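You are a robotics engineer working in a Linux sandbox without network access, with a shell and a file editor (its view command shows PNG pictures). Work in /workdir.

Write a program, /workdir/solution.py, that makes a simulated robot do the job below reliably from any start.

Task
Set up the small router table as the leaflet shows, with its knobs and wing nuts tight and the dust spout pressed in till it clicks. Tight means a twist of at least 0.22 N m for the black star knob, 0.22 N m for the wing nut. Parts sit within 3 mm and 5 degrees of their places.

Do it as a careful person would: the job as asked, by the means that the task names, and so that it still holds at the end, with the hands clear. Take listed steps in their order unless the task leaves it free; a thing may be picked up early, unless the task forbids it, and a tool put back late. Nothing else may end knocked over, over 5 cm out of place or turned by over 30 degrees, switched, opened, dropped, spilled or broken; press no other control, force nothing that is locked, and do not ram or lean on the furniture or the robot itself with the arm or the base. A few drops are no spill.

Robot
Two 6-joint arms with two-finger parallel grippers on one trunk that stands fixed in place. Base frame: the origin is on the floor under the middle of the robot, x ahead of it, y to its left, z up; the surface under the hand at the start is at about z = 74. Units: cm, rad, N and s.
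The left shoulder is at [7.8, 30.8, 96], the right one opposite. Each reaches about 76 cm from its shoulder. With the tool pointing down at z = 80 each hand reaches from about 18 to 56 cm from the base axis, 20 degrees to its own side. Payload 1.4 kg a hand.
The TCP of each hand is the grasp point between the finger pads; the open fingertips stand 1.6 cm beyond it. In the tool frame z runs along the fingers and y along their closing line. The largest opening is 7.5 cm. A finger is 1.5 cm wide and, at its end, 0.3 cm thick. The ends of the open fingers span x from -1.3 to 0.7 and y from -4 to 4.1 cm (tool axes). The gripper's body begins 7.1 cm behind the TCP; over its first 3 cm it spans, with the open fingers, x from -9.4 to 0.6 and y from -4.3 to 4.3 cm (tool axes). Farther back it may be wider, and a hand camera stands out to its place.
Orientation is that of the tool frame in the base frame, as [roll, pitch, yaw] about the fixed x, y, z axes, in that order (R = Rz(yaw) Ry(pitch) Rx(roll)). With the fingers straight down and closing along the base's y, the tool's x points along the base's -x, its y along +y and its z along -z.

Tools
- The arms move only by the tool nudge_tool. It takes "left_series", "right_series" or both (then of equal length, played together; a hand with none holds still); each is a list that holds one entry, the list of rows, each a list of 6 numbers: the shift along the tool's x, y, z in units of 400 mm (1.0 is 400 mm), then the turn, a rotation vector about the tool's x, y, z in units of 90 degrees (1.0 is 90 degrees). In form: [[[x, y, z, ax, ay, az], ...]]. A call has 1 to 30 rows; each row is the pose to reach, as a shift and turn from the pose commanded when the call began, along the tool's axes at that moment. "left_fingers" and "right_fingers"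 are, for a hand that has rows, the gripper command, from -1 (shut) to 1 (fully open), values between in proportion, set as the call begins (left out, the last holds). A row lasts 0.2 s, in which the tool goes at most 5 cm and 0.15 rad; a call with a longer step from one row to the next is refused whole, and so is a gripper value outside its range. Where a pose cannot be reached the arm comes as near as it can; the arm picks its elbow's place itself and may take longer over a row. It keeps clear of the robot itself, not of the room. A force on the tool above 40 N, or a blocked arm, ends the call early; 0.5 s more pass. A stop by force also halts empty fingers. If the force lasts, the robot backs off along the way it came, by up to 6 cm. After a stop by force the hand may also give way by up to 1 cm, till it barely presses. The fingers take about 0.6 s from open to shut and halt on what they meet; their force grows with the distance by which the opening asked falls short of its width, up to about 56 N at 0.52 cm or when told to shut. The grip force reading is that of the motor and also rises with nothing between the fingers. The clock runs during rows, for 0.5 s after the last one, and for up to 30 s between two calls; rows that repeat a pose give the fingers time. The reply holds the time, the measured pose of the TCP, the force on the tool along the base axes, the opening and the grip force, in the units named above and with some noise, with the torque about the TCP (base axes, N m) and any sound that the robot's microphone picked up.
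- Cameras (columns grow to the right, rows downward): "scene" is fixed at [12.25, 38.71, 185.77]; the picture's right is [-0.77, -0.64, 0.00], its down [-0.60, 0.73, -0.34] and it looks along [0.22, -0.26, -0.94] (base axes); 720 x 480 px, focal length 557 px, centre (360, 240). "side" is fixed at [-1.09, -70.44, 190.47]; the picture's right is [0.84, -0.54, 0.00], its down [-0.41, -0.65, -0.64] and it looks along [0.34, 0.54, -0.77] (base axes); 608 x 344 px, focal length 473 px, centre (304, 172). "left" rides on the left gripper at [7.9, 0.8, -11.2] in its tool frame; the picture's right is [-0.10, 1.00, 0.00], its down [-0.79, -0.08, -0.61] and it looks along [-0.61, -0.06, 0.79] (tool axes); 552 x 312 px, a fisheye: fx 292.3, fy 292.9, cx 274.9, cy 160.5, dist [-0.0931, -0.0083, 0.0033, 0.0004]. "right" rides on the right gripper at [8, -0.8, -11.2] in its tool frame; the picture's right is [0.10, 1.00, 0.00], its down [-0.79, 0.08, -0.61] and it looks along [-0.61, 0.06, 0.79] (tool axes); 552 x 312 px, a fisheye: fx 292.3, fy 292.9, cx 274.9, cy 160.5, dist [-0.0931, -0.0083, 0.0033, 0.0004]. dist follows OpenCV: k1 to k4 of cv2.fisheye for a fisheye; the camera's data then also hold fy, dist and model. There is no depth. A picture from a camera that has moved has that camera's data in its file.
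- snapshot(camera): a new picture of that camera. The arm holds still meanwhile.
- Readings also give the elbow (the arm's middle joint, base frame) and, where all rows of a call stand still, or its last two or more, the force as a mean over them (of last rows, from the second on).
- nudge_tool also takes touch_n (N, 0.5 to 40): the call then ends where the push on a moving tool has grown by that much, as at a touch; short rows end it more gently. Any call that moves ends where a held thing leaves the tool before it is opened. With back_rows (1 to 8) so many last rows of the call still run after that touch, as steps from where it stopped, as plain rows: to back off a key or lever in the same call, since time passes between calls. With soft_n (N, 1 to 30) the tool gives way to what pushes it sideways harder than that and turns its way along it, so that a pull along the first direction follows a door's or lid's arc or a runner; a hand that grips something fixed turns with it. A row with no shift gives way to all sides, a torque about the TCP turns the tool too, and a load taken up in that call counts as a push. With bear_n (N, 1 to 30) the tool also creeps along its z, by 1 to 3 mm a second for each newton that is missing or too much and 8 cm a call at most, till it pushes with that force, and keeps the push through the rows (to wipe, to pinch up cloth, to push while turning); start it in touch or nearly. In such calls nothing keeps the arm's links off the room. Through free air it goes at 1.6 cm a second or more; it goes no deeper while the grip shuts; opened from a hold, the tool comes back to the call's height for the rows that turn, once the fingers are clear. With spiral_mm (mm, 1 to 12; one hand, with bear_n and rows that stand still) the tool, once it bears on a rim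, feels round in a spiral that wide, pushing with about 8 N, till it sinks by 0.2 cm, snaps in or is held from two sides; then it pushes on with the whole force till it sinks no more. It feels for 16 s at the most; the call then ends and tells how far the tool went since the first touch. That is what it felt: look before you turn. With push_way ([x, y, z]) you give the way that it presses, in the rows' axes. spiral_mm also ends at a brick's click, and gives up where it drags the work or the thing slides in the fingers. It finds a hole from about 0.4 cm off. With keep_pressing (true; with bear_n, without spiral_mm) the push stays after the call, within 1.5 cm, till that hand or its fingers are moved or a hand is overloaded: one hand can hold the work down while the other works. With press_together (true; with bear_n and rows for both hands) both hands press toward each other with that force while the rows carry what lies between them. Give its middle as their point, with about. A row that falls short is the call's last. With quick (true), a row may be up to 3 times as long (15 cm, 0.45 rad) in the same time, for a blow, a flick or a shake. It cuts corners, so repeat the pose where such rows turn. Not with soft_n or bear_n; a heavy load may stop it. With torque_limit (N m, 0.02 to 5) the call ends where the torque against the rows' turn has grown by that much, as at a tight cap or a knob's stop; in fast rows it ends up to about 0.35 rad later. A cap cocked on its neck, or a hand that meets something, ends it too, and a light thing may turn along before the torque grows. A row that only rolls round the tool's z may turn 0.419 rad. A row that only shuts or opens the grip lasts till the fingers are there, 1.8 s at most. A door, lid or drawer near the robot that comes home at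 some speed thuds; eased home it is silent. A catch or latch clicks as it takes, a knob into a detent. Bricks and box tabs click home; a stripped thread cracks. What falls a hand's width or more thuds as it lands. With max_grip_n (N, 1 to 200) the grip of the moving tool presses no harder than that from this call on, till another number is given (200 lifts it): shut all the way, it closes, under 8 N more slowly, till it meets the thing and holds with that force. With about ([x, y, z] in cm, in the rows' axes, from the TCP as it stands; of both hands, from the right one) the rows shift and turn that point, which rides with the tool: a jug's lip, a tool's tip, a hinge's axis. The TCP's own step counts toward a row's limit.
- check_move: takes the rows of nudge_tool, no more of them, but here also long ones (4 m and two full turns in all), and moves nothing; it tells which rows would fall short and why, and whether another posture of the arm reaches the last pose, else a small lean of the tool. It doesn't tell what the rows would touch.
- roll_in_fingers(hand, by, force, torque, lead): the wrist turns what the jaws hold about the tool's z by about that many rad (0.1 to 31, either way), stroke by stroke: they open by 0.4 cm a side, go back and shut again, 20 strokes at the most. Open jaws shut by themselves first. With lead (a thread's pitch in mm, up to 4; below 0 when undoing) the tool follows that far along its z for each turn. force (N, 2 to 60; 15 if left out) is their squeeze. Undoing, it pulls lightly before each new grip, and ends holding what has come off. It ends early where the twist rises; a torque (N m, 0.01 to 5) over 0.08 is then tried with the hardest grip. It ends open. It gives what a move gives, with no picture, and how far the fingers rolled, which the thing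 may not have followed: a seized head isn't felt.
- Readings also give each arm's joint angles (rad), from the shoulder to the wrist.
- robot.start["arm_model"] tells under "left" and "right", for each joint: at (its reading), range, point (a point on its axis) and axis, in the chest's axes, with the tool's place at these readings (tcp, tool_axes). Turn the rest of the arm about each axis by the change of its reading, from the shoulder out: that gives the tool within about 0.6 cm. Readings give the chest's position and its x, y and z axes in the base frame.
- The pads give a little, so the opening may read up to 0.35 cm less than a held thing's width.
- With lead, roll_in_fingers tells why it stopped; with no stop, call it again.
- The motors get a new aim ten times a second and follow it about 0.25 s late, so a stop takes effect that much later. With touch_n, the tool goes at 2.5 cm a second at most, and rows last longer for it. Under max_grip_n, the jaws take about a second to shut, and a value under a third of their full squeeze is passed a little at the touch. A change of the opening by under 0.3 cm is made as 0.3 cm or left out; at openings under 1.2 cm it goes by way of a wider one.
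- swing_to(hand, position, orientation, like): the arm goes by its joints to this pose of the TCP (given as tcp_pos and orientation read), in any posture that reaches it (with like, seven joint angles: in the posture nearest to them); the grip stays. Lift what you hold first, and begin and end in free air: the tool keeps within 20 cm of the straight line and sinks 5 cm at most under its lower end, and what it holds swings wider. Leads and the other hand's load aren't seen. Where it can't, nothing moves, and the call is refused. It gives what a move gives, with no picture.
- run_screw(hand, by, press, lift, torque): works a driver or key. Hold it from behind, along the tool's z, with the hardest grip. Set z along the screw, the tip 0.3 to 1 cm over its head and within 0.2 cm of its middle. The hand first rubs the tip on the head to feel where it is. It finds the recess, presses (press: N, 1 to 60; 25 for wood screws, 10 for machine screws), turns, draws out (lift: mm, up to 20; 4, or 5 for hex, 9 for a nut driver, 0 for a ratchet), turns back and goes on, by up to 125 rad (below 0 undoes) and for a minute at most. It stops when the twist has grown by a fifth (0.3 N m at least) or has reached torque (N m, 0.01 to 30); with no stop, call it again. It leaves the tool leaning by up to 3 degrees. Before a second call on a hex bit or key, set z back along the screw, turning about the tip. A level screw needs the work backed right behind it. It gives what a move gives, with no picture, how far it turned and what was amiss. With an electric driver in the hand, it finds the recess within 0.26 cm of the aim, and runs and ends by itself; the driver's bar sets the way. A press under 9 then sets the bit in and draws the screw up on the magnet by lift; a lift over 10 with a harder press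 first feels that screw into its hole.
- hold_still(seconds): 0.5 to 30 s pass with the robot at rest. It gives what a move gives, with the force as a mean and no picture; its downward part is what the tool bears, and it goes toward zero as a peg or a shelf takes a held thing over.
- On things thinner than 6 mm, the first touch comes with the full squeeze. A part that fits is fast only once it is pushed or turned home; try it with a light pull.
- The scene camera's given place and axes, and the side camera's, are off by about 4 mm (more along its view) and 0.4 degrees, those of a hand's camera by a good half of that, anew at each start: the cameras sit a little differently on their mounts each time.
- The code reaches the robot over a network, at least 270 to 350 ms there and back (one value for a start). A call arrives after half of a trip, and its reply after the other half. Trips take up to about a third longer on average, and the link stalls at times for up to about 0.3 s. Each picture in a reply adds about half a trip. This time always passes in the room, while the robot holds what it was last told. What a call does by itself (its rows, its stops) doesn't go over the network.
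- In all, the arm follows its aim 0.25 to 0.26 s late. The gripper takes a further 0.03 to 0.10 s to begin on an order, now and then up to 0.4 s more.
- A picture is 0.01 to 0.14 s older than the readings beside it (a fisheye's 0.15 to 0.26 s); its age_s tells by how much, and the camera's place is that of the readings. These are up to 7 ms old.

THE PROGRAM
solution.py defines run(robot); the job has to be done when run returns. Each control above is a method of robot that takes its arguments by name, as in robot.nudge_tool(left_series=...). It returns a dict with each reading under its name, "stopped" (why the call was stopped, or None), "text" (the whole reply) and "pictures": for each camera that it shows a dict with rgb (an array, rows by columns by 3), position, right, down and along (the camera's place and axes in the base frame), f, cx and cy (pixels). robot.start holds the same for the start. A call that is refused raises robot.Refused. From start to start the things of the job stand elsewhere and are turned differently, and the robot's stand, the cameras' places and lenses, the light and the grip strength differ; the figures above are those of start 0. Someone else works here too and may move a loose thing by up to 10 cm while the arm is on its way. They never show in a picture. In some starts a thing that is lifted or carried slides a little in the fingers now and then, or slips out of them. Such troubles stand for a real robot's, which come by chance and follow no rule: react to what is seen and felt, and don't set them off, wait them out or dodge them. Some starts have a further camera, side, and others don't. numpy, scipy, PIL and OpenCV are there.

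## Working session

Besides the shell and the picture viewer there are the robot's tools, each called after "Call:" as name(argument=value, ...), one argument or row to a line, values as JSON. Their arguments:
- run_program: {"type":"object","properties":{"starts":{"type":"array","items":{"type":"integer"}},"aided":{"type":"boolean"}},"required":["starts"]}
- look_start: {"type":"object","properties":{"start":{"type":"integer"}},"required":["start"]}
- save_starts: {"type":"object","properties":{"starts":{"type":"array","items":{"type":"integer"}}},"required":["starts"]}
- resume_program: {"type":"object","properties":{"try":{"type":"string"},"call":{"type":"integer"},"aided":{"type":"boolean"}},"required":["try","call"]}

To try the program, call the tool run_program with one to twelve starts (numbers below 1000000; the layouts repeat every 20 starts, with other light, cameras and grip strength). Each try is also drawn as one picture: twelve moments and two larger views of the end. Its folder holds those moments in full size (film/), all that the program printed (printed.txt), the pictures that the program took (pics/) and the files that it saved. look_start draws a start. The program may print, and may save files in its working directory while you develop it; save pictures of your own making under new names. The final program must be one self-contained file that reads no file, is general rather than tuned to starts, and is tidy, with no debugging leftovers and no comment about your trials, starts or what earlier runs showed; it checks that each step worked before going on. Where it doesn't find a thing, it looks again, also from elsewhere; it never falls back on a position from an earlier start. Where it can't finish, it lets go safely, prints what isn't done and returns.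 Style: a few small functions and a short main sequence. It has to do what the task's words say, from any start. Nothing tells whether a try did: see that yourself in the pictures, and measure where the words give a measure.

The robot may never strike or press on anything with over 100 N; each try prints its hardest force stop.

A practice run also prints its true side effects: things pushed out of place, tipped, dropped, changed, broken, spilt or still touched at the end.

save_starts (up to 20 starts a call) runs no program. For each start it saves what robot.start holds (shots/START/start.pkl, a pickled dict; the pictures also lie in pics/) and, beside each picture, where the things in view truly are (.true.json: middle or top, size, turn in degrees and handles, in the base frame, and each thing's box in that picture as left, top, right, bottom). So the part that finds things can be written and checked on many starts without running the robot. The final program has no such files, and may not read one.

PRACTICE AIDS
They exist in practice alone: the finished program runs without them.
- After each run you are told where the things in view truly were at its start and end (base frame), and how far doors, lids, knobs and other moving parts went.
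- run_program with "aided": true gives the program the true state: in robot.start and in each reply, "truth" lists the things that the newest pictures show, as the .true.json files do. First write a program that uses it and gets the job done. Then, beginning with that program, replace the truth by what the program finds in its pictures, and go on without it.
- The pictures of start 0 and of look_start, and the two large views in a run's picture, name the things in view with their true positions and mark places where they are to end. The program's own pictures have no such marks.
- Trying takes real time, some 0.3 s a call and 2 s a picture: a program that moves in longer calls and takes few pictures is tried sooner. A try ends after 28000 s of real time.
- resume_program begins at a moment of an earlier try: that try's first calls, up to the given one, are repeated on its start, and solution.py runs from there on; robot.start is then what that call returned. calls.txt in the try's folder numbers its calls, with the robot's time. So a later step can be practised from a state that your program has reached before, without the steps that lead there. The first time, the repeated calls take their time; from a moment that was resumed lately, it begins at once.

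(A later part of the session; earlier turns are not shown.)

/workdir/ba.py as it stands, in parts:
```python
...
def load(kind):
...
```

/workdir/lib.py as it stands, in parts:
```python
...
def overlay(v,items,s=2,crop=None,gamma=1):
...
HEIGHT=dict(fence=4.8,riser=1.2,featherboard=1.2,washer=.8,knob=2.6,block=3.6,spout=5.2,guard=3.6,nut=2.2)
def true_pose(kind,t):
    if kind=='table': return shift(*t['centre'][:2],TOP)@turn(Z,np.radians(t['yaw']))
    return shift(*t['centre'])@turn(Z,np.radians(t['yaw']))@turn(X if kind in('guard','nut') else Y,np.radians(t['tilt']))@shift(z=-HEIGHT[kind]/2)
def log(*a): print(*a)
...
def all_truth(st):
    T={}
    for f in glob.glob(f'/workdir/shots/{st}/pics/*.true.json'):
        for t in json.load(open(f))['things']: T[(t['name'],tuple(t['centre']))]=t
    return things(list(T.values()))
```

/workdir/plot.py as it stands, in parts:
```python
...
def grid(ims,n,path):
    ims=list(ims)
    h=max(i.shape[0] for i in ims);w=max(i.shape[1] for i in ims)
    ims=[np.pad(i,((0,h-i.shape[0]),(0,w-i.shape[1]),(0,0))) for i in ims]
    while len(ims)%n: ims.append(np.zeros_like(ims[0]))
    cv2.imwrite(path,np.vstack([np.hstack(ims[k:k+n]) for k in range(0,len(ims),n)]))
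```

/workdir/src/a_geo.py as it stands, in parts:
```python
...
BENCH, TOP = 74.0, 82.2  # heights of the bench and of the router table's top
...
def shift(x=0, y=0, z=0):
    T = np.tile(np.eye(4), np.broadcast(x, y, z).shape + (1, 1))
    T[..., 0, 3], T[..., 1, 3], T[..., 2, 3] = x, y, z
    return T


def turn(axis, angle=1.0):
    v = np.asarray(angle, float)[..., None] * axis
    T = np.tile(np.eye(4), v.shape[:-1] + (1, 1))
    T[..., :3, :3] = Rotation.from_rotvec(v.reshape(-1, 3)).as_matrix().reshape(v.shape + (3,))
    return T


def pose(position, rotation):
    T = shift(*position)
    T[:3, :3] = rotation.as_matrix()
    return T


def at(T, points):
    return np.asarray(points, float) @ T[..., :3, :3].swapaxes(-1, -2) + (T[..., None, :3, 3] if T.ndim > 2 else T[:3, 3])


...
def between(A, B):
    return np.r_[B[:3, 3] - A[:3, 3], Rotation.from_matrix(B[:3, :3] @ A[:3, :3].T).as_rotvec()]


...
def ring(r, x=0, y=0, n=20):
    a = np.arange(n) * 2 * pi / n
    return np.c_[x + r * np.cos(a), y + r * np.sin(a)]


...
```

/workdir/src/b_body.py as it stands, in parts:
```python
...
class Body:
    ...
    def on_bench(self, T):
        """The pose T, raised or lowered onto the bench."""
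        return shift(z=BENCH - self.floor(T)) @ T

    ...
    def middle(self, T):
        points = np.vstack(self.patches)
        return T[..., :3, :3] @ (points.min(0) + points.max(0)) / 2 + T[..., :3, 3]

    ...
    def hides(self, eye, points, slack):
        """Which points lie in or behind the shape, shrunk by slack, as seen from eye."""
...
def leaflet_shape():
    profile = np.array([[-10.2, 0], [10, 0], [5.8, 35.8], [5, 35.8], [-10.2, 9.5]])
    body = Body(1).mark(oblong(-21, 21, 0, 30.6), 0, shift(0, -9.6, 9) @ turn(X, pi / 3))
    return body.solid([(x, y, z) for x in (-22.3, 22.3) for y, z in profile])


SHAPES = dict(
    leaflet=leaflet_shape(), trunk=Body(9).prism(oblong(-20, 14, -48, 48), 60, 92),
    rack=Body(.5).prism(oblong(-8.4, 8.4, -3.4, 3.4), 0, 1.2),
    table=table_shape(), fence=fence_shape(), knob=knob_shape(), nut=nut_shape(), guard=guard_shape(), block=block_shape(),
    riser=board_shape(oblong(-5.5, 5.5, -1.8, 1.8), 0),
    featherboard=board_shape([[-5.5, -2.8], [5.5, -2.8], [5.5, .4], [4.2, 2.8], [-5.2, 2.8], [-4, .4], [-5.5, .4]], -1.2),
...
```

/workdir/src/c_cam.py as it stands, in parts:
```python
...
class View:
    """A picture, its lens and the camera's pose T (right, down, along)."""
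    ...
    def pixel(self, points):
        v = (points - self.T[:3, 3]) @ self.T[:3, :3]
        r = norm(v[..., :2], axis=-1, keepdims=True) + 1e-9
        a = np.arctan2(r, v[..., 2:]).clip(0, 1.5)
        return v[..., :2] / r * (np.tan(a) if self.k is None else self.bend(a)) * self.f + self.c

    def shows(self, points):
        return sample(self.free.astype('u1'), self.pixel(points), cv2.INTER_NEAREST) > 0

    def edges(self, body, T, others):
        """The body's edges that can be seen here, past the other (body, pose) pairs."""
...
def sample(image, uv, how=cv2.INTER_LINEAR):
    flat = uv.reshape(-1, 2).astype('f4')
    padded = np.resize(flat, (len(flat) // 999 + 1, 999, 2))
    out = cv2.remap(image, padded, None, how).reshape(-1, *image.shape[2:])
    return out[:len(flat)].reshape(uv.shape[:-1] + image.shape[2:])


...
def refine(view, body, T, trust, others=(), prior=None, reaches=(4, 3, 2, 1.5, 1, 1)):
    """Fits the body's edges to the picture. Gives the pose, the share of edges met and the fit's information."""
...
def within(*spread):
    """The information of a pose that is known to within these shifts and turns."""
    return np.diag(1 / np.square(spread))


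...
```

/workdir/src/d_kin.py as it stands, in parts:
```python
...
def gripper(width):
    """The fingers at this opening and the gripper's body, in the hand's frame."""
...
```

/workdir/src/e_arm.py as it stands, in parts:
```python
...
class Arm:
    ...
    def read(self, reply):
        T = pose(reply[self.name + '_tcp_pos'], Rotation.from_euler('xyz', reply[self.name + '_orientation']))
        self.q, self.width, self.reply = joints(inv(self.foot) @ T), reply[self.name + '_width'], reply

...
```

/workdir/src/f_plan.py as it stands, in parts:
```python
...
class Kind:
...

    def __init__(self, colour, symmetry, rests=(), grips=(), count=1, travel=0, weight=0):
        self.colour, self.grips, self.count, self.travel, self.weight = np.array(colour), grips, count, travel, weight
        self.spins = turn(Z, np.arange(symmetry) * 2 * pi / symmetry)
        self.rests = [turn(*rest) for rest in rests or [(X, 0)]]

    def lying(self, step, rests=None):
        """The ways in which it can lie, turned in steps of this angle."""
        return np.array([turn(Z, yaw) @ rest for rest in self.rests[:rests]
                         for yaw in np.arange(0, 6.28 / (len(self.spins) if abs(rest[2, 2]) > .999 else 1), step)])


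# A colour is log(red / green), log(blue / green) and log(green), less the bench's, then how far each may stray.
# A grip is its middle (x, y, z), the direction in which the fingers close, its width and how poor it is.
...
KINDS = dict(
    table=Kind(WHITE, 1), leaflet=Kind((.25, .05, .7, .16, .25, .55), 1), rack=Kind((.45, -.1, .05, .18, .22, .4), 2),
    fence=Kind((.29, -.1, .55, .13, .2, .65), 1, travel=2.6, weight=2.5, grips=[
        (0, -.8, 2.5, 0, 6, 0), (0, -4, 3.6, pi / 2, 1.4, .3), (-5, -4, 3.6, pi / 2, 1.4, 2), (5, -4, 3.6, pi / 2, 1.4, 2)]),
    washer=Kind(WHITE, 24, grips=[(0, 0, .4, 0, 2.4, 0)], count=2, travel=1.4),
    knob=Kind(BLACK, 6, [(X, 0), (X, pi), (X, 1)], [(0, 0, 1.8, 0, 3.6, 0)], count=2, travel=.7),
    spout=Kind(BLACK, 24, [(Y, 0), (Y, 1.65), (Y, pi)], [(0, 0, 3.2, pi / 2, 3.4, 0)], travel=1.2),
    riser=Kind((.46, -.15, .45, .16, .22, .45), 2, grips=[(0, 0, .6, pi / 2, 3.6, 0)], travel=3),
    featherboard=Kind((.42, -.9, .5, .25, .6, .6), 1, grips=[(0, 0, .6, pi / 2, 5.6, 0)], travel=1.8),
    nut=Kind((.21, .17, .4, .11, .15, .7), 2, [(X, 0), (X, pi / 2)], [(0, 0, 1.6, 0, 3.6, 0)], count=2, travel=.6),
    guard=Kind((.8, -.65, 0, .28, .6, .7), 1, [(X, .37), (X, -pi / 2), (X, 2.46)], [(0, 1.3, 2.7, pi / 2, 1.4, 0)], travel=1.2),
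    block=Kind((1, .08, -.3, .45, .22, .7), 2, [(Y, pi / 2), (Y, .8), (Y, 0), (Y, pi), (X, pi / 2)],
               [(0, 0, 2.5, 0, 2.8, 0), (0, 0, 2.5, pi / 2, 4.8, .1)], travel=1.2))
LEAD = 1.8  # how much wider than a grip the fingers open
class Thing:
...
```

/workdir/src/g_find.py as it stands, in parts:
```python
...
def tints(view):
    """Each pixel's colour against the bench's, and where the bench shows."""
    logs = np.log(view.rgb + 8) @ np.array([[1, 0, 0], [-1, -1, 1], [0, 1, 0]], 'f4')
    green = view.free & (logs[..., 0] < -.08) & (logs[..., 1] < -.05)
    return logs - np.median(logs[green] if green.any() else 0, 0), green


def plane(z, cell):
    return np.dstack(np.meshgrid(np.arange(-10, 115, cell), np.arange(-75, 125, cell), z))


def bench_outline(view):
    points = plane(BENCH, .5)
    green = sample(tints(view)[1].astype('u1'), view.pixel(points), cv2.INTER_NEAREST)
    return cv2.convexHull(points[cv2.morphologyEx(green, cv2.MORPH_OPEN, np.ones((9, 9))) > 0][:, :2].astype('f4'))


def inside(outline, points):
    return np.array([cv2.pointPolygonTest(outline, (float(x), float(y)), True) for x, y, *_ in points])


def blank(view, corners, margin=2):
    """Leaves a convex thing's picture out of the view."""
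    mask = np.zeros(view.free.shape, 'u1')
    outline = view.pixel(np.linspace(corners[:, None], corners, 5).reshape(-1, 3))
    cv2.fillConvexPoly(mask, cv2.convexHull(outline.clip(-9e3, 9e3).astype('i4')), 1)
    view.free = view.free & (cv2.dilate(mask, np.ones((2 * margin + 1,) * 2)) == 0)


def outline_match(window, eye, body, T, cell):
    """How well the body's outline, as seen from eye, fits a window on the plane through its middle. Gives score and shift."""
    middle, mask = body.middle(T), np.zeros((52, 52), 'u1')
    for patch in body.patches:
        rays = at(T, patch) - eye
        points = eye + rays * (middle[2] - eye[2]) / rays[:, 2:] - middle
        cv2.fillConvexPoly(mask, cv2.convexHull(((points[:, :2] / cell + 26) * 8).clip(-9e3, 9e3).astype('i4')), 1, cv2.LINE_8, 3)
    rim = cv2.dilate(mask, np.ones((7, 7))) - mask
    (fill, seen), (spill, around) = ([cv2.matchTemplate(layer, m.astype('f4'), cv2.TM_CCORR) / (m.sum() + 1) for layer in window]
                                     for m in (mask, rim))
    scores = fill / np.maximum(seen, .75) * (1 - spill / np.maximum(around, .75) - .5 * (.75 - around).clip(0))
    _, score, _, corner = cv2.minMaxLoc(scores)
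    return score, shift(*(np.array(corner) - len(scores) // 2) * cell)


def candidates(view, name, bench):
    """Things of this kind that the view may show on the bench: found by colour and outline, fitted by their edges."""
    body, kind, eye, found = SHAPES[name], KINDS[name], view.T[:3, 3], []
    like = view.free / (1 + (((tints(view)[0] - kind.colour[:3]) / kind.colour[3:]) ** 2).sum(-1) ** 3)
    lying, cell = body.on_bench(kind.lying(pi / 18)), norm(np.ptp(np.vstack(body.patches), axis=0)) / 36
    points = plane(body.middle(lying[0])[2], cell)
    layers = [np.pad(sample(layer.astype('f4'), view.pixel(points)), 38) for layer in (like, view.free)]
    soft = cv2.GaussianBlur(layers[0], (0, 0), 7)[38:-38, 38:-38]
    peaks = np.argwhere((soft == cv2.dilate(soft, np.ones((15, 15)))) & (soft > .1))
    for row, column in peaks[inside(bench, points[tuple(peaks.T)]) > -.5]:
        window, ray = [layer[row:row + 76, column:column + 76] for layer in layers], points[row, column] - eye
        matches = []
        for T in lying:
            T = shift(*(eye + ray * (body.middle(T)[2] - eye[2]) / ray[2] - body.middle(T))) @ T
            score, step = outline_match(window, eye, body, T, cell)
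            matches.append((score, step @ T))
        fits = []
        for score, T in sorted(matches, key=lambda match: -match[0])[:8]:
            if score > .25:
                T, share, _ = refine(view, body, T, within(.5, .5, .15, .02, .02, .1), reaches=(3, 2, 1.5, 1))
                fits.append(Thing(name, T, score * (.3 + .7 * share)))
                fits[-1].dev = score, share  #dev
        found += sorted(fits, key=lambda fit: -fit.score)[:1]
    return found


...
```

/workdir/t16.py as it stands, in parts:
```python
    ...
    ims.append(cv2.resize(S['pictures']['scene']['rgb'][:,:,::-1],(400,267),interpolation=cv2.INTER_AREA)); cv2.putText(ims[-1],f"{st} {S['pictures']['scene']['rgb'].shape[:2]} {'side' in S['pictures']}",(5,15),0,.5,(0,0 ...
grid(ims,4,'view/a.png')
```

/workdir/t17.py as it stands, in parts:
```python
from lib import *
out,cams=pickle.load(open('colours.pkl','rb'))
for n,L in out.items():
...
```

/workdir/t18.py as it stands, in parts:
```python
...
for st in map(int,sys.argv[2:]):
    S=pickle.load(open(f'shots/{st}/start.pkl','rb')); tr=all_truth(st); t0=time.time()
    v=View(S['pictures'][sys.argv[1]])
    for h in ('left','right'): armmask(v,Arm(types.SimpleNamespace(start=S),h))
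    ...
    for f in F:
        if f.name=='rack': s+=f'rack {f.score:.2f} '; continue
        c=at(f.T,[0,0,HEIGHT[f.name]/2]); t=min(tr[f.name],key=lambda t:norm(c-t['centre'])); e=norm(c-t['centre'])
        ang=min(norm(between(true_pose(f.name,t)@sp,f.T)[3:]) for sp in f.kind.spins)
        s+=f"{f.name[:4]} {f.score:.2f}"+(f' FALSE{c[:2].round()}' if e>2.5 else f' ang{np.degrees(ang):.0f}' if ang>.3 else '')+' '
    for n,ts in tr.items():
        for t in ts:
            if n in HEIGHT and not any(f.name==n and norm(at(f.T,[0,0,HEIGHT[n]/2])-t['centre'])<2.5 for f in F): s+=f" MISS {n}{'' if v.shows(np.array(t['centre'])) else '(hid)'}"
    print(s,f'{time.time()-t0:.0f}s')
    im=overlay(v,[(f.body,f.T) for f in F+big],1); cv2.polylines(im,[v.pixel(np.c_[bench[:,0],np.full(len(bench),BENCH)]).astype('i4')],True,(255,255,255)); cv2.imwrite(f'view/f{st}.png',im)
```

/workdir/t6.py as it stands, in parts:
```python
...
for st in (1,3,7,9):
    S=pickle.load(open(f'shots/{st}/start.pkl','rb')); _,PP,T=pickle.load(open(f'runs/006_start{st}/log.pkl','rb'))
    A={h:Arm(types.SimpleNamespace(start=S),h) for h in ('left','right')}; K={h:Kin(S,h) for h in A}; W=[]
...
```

```bash
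cd /workdir; python3 - <<'E'
b=open('src/b_body.py').read()
b=b.replace('''    profile = np.array([[-10.2, 0], [10, 0], [5.8, 35.8], [5, 35.8], [-10.2, 9.5]])
''','')
b=b.replace("for y, z in profile])","for y, z in ((-9.6, 0), (10, 0), (5.7, 35.5), (-9.6, 9))])")
open('src/b_body.py','w').write(b)
g=open('src/g_find.py').read()
g=g.replace('''def plane(z, cell):
    return np.dstack(np.meshgrid(np.arange(-10, 115, cell), np.arange(-75, 125, cell), z))
''','''def plane(low, high, z, cell):
    return np.dstack(np.meshgrid(*(np.arange(a, b, cell) for a, b in zip(low, high)), z))
''')
g=g.replace("points = plane(BENCH, .5)","points = plane((10, -70), (90, 110), BENCH, .5)")
g=g.replace("astype('f4'))\n\n\ndef inside(outline, points):\n    return np.array([cv2.pointPolygonTest(outline, ","astype('f4'))[:, 0]\n\n\ndef inside(outline, points):\n    return np.array([cv2.pointPolygonTest(outline.astype('f4'), ")
i=g.index('def candidates')
g=g[:i]+'''def candidates(view, name, area):
    """Things of this kind that the view may show in an area of the bench: found by colour and outline, fitted by their edges."""
    body, kind, eye, found = SHAPES[name], KINDS[name], view.T[:3, 3], []
    like = view.free / (1 + (((tints(view)[0] - kind.colour[:3]) / kind.colour[3:]) ** 2).sum(-1) ** 3)
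    rests, cell = [body.on_bench(kind.lying(rest, pi / 18)) for rest in kind.rests], norm(np.ptp(np.vstack(body.patches), axis=0)) / 36
    points = plane(area.min(0) - 39 * cell, area.max(0) + 39 * cell, body.middle(rests[0][0])[2], cell)
    layers = [sample(layer.astype('f4'), pixels) for pixels in [view.pixel(points)] for layer in (like, view.free)]
    soft = cv2.GaussianBlur(layers[0], (0, 0), 7)
    peaks = np.argwhere((soft == cv2.dilate(soft, np.ones((15, 15)))) & (soft > .1))
    for row, column in peaks[inside(area, points[tuple(peaks.T)]) > 0]:
        window, ray, fits = [layer[row - 38:row + 38, column - 38:column + 38] for layer in layers], points[row, column] - eye, []
        for rest, poses in enumerate(rests):
            middles = body.middle(poses)
            poses = shift(*(eye + ray * (middles[:, 2:] - eye[2]) / ray[2] - middles).T) @ poses
            for score, T in sorted((outline_match(window, eye, body, T, cell) for T in poses), key=lambda match: -match[0])[:6]:
                if score > .25:
                    T, share, _ = refine(view, body, T, within(.5, .5, .15, .02, .02, .1), reaches=(3, 2, 1.5, 1))
                    fits.append(Thing(name, T, score * (.3 + .7 * share) * (1 if rest < kind.usual else .75)))
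                    fits[-1].dev = score, share  #dev
        found += sorted(fits, key=lambda fit: -fit.score)[:1]
    return found


def covers(view, thing, other):
    eye = view.T[:3, 3]
    return thing.body.hides(at(inv(thing.T), eye), at(inv(thing.T), [eye + 2 * (other.middle() - eye)]), 0)[0]


def find(view, names, area):
    """The things of these names (one name for each) that the view shows."""
    found, names = [], list(names)
    for thing in sorted((c for name in set(names) for c in candidates(view, name, area)), key=lambda c: -c.score):
        rivals = [other for other in found if other.name != 'rack' or thing.score < .4]
        if thing.score > .25 and thing.name in names and not any(covers(view, thing, o) or covers(view, o, thing) for o in rivals):
            names.remove(thing.name)
            found.append(thing)
    return found
'''
g=g.replace("return score, shift(*(np.array(corner) - len(scores) // 2) * cell)","return score, shift(*(np.array(corner) - len(scores) // 2) * cell) @ T").replace("Gives score and shift","Gives score and pose")
open('src/g_find.py','w').write(g)
f=open('src/f_plan.py').read()
i=f.index("    def lying"); j=f.index("# A colour is")
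f=f[:i]+'''    def lying(self, rest, step):
        """The poses in which it lies in this way, turned in steps of this angle."""
        return turn(Z, np.arange(0, 6.28 / (len(self.spins) if abs(rest[2, 2]) > .999 else 1), step)) @ rest


'''+f[j:]
f=f.replace("count=1, travel=0, weight=0):","usual=1, count=1, travel=0, weight=0):").replace("        self.spins = turn(Z, np.arange(symmetry) * 2 * pi / symmetry)\n","        self.spins, self.usual = turn(Z, np.arange(symmetry) * 2 * pi / symmetry), usual\n")
f=f.replace("3.4, 0)], travel","3.4, 0)], 2, travel").replace("[(0, 0, 1.6, 0, 3.6, 0)], count","[(0, 0, 1.6, 0, 3.6, 0)], 2, count").replace("4.8, .1)], travel","4.8, .1)], 3, travel")
open('src/f_plan.py','w').write(f)
E
sed -i 's/bench\[:,0\],np.full/bench,np.full/' t18.py
(python3 t18.py scene 0 1 2 3 4 5 6 7 8 9 > /tmp/o1 &  python3 t18.py scene 10 11 12 13 14 15 16 17 18 19 > /tmp/o2; wait); cat /tmp/o1 /tmp/o2
```

```text
0: table [46.65 12.08] -86 [0.74 0.84] leaflet [70.91 11.81] -90 [0.59 0.62]  true [46.2, 12.2] -87.0
    guar 0.79 bloc 0.75 feat 0.74 rack 0.73 wash 0.70 nut 0.65 knob 0.61 nut 0.60 knob 0.57 wash 0.26 FALSE[61. 73.]  MISS fence(hid) MISS riser(hid) MISS washer(hid) MISS spout(hid) 4s
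1: leaflet [68.25 20.9 ] -93 [0.66 0.61]  true [40.1, 22.8] -84.0
    rack 0.77 wash 0.75 feat 0.75 rise 0.70 guar 0.69 fenc 0.67 bloc 0.66 wash 0.65 nut 0.64 knob 0.64 knob 0.63 nut 0.61 spou 0.56  6s
2: leaflet [64.34 16.89] -90 [0.74 0.97] table [36.81 16.79] -92 [0.79 0.38]  true [35.3, 16.8] -92.0
    bloc 0.75 rise 0.74 fenc 0.72 rack 0.72 wash 0.72 knob 0.62 feat 0.58 spou 0.58 guar 0.57 nut 0.57 nut 0.45 FALSE[22. -4.] wash 0.34 FALSE[53. 79.] knob 0.28 FALSE[ 37. -31.]  MISS washer MISS knob(hid) MISS nut(hid) 6s
3: table [49.89 16.82] -87 [0.89 0.95] leaflet [76.56 16.87] -92 [0.73 0.5 ]  true [48.6, 16.2] -87.0
    rack 0.81 rise 0.77 wash 0.68 fenc 0.67 nut 0.64 bloc 0.63 wash 0.63 nut 0.58 spou 0.54 knob 0.50 knob 0.47 feat 0.41 guar 0.39  5s
4: table [50.86 15.79] -91 [0.77 0.96] leaflet [72.73 16.26] -90 [0.64 0.98]  true [51.5, 16.6] -91.0
    wash 0.75 bloc 0.73 rack 0.72 rise 0.68 feat 0.66 spou 0.64 nut 0.63 nut 0.62 wash 0.59 knob 0.54 knob 0.51 guar 0.31 ang179  MISS fence(hid) 5s
5: table [46.96 14.92] -92 [0.91 0.84] leaflet [73.93 16.83] -91 [0.73 0.74]  true [46.9, 14.6] -91.0
    feat 0.74 rack 0.71 rise 0.69 wash 0.62 wash 0.59 spou 0.54 bloc 0.48 ang151 knob 0.46 knob 0.45 nut 0.41 FALSE[38. -4.] nut 0.39 FALSE[41. -4.] guar 0.36  MISS fence(hid) MISS nut MISS nut 6s
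6: table [50.58 14.58] 91 [0.89 0.94] leaflet [75.16 11.68] -90 [0.68 0.98]  true [50.3, 14.7] 91.0
    rack 0.71 wash 0.67 feat 0.67 nut 0.62 bloc 0.61 nut 0.58 spou 0.57 knob 0.51 wash 0.30 FALSE[60. 83.]  MISS fence(hid) MISS guard(hid) MISS riser(hid) MISS washer(hid) MISS knob 4s
7: table [49.89 24.13] -87 [0.86 0.94] leaflet [74.8  22.83] -90 [0.68 0.76]  true [49.9, 24.1] -87.0
    wash 0.72 rise 0.70 rack 0.70 wash 0.68 feat 0.64 nut 0.64 bloc 0.61 nut 0.59 spou 0.58 knob 0.56 knob 0.56  MISS fence(hid) MISS guard(hid) 5s
8: table [46.61 16.88] -91 [0.87 0.96] leaflet [74.49 16.78] -90 [0.72 0.7 ]  true [46.4, 17.2] -91.0
    rack 0.81 rise 0.77 wash 0.71 fenc 0.69 guar 0.69 bloc 0.68 nut 0.65 nut 0.62 knob 0.58 knob 0.57 wash 0.55 spou 0.55  MISS featherboard(hid) 7s
9: table [46.48 22.6 ] -87 [0.63 0.93] leaflet [70.7  21.42] -89 [0.63 0.84]  true [45.7, 23.7] -88.0
    rack 0.70 bloc 0.69 nut 0.64 spou 0.63 nut 0.57 wash 0.55 wash 0.52 knob 0.50 knob 0.49 guar 0.43 rise 0.42  MISS fence(hid) MISS featherboard(hid) 6s
10: table [49.28 27.97] -84 [0.82 0.95] leaflet [74.67 26.92] -90 [0.72 0.71]  true [49.6, 27.5] -84.0
    rack 0.86 fenc 0.81 rise 0.71 wash 0.70 bloc 0.70 wash 0.70 nut 0.69 feat 0.68 guar 0.64 nut 0.58 knob 0.58 spou 0.54  MISS knob 6s
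11: table [45.11 31.46] -84 [0.85 0.94] leaflet [75.83 30.61] -89 [0.64 0.74]  true [44.8, 32.2] -84.0
    feat 0.76 nut 0.75 wash 0.73 guar 0.73 rise 0.71 rack 0.69 knob 0.66 knob 0.63 bloc 0.63 spou 0.56 nut 0.35 FALSE[44. -8.] fenc 0.34 FALSE[57. 58.]  MISS fence MISS washer MISS nut(hid) 4s
12: table [41.94 28.85] -83 [0.81 0.96] leaflet [69.26 32.25] -90 [0.72 0.93]  true [42.3, 28.5] -83.0
    guar 0.81 rise 0.75 rack 0.74 wash 0.66 nut 0.66 feat 0.64 knob 0.61 bloc 0.58 spou 0.58 knob 0.58 fenc 0.54 nut 0.47 FALSE[ 36. -12.] wash 0.27 FALSE[60. 93.]  MISS washer(hid) MISS nut 5s
13: table [55.09 26.66] -95 [0.5  0.98] leaflet [80.54 28.06] -89 [0.63 0.37]  true [55.0, 26.7] -95.0
    bloc 0.82 rack 0.74 wash 0.73 wash 0.69 rise 0.69 feat 0.65 fenc 0.63 nut 0.61 knob 0.59 nut 0.59 guar 0.58 knob 0.51  MISS spout(hid) 4s
14: table [49.48 29.  ] -82 [0.85 0.94] leaflet [74.1  27.67] -90 [0.74 0.81]  true [48.9, 28.2] -82.0
    bloc 0.78 guar 0.77 rack 0.73 wash 0.68 wash 0.68 rise 0.65 nut 0.55 knob 0.53 knob 0.51 spou 0.49 nut 0.44 feat 0.39  MISS fence(hid) 4s
15: leaflet [70.04 16.54] -90 [0.74 0.54] table [43.95 24.5 ] 93 [0.54 0.28]  true [44.7, 17.5] -87.0
    wash 0.75 fenc 0.69 rise 0.69 feat 0.67 rack 0.65 wash 0.63 nut 0.62 bloc 0.60 guar 0.59 spou 0.57 nut 0.34 FALSE[58.  2.] knob 0.26 FALSE[57. 86.]  MISS knob(hid) MISS knob(hid) MISS nut(hid) 5s
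16: table [46.1  22.07] -91 [0.86 0.96] leaflet [68.89 21.71] -90 [0.66 0.84]  true [45.5, 22.3] -91.0
    guar 0.78 rack 0.78 nut 0.72 bloc 0.70 wash 0.68 spou 0.60 knob 0.58 fenc 0.43 nut 0.36 knob 0.35 wash 0.27 FALSE[59. 93.]  MISS riser(hid) MISS featherboard(hid) MISS washer(hid) 5s
17: table [54.31 15.08] -89 [0.84 0.93] leaflet [80.22 12.96] -90 [0.69 0.56]  true [54.5, 14.5] -89.0
    wash 0.75 guar 0.74 wash 0.73 fenc 0.72 feat 0.72 rack 0.67 spou 0.65 bloc 0.65 nut 0.63 nut 0.62 knob 0.56 knob 0.55 rise 0.52  5s
18: leaflet [64.84 23.28] -90 [0.65 0.64]  true [39.0, 23.4] -88.0
    feat 0.67 rise 0.67 spou 0.62 bloc 0.62 knob 0.59 wash 0.59 nut 0.51 FALSE[ 41. 101.] knob 0.50 nut 0.50 fenc 0.47 guar 0.34 ang18 wash 0.27 FALSE[26. 43.] rack 0.25  MISS washer(hid) MISS nut(hid) 6s
19: table [49.88 25.09] -93 [0.9  0.93] leaflet [74.88 21.25] -90 [0.65 0.98]  true [49.7, 26.0] -93.0
    rise 0.80 bloc 0.78 guar 0.77 wash 0.75 rack 0.69 fenc 0.66 wash 0.65 nut 0.59 knob 0.56 nut 0.55 knob 0.53 FALSE[51. 71.] spou 0.39 FALSE[ 50. -12.]  MISS featherboard(hid) MISS spout MISS knob 5s
```

```bash
cd /workdir; cat > /tmp/c.py <<'E'
exec(open('/workdir/lib.py').read())
out,cams=pickle.load(open('colours.pkl','rb'))
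ims=[]
for st,n in ((5,'nut'),(12,'nut'),(11,'nut'),(15,'nut'),(19,'knob'),(19,'spout'),(10,'knob'),(6,'knob'),(11,'washer'),(2,'washer'),(4,'guard')):
    S=pickle.load(open(f'shots/{st}/start.pkl','rb')); tr=all_truth(st); v=View(S['pictures']['scene']); v.T=cams[st,'scene']
    F=cv2.imread(f'view/f{st}.png')
    for t in tr[n]:
        u=tuple(map(float,v.pixel(np.array(t['centre']))))
        im=np.vstack([cv2.resize(cv2.getRectSubPix(x,(50,50),u),None,fx=3,fy=3,interpolation=cv2.INTER_CUBIC) for x in (S['pictures']['scene']['rgb'][:,:,::-1].copy(),F)]); cv2.putText(im,f'{st} {n}',(2,12),0,.45,(0,255,255)); ims.append(im)
grid(ims,10,'view/a.png')
E
python3 /tmp/c.py
```

```text
(no output)
```

View /workdir/view/a.png

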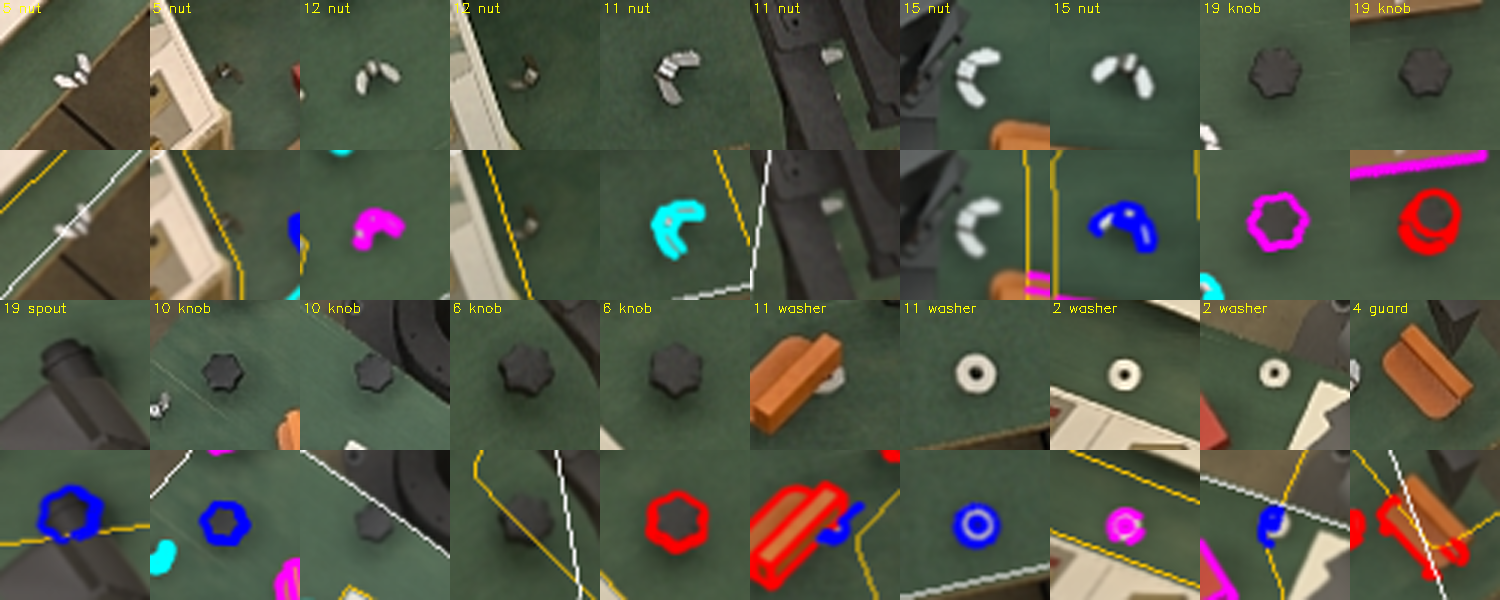

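```bash
cd /workdir; sed -i 's/nut=Kind((.21, .17, .4, .11, .15, .7)/nut=Kind((.23, .13, .1, .13, .2, 1.4)/' src/f_plan.py
sed -i 's/for row, column in peaks\[inside(area, points\[tuple(peaks.T)\]) > 0\]/for row, column in peaks[inside(area, points[tuple(peaks.T)]) > -1.5]/; s/area.min(0) - 39 \* cell, area.max(0) + 39 \* cell/area.min(0) - 39 * cell - 2, area.max(0) + 39 * cell + 2/' src/g_find.py
cat > t19.py <<'E'
exec(open('lib.py').read())
import types,time
st=int(sys.argv[1]); LOG,PICS,_=pickle.load(open(f'runs/006_start{st}/log.pkl','rb')); tr=all_truth(st)
S=pickle.load(open(f'shots/{st}/start.pkl','rb')); sv=View(S['pictures']['scene']); bench=bench_outline(sv); big=find(sv,['leaflet'],bench)+[Thing('table',true_pose('table',tr['table'][0]))]
ims=[]
for k,P in enumerate(PICS):
    if k%int(sys.argv[2]): continue
    pic=P['pic']
    if 'rgb' not in pic: pic=dict(pic,rgb=cv2.imread(pic['path'])[:,:,::-1])
    v=View(pic); hand=pose(P['p'],Rotation.from_matrix(P['R'])); t0=time.time()
    if v.k is None: continue
    for c in gripper(7.5).corners: blank(v,at(hand,c),3)
    v.free[-75:,150:-130]=0
    for t in big: blank(v,at(t.T,t.body.corners[0]),0)
    c=v.T[:3,3]+v.T[:3,2]*(BENCH-v.T[2,3])/v.T[2,2]
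    area=cv2.intersectConvexConvex(bench,ring(22,*c[:2]).astype('f4'))[1]
    if area is None: continue
    F=find(v,['rack']+[n for n,k in KINDS.items() if k.grips for _ in range(k.count)],area[:,0]); s=f'{k}: '
    for f in F:
        if f.name=='rack': s+=f'rack {f.score:.2f} '; continue
        c=at(f.T,[0,0,HEIGHT[f.name]/2]); t=min(tr[f.name],key=lambda t:norm(c-t['centre'])); e=norm(c-t['centre'])
        ang=min(norm(between(true_pose(f.name,t)@sp,f.T)[3:]) for sp in f.kind.spins)
        s+=f"{f.name[:4]} {f.dev[0]:.2f}/{f.dev[1]:.2f}"+(f' FALSE' if e>3.5 else f' ang{np.degrees(ang):.0f}' if ang>.3 else '')+' '
    for n,ts in tr.items():
        for t in ts:
            if n in HEIGHT and v.shows(np.array(t['centre'])) and inside(area[:,0],[t['centre']])>2 and not any(f.name==n and norm(at(f.T,[0,0,HEIGHT[n]/2])-t['centre'])<3.5 for f in F): s+=f" MISS {n}"
    print(s,f'{time.time()-t0:.0f}s')
    ims.append(overlay(v,[(f.body,f.T) for f in F],1)); cv2.putText(ims[-1],str(k),(5,20),0,.7,(0,255,255),2)
grid(ims,4,f'view/h{st}.png')
E
python3 -c "
import pickle
L=pickle.load(open('/workdir/runs/006_start1/log.pkl','rb'))
print([(p['tag'],p['h']) for p in L[1]][::3], L[1][0]['pic'].keys())"; python3 t19.py 1 3
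```

```text
[('table', 'left'), ('table', 'left'), ('table', 'left'), ('table', 'left'), ('table', 'left'), ('fence', 'left'), ('featherboard', 'left'), ('riser', 'left'), ('spout', 'left'), ('guard', 'right'), ('block', 'right'), ('knob', 'right'), ('knob', 'right'), ('washer', 'right'), ('nut', 'right'), ('rack', 'right'), ('table', 'right')] dict_keys(['position', 'right', 'down', 'along', 'f', 'cx', 'cy', 'fy', 'dist', 'model', 'age_s', 'rgb'])
0:  0s
3:  0s
6:  0s
9: nut 0.73/0.76 wash 0.63/0.90 rise 0.54/0.38 FALSE  1s
12: nut 0.46/0.44 FALSE nut 0.42/0.50 FALSE  MISS fence 1s
15: fenc 0.59/0.32  1s
18: feat 0.69/0.61 nut 0.55/0.47 FALSE spou 0.52/0.52  MISS fence 1s
21: rise 0.78/0.97  MISS featherboard 1s
24: spou 0.68/0.46  1s
27: wash 0.75/0.84 guar 0.68/0.72 knob 0.69/0.63 bloc 0.55/0.82 nut 0.61/0.68 wash 0.65/0.60  2s
30: bloc 0.89/0.91 rack 0.62 knob 0.67/0.76 nut 0.73/0.61 nut 0.47/0.50 FALSE  MISS guard 2s
33: knob 0.82/0.55 wash 0.68/0.63 knob 0.57/0.27  2s
36: wash 0.57/0.80 guar 0.52/0.82 nut 0.57/0.56 knob 0.48/0.46  MISS block MISS knob 3s
39: wash 0.76/0.83 nut 0.57/0.50 ang91 bloc 0.39/0.63  MISS guard 2s
42: bloc 0.81/0.80 nut 0.75/0.70 wash 0.77/0.64 guar 0.65/0.71 wash 0.61/0.76 rise 0.59/0.32 FALSE  1s
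45: rack 0.62 wash 0.67/0.85 nut 0.76/0.63 guar 0.54/0.26 ang175  1s
48:  MISS fence 1s
```

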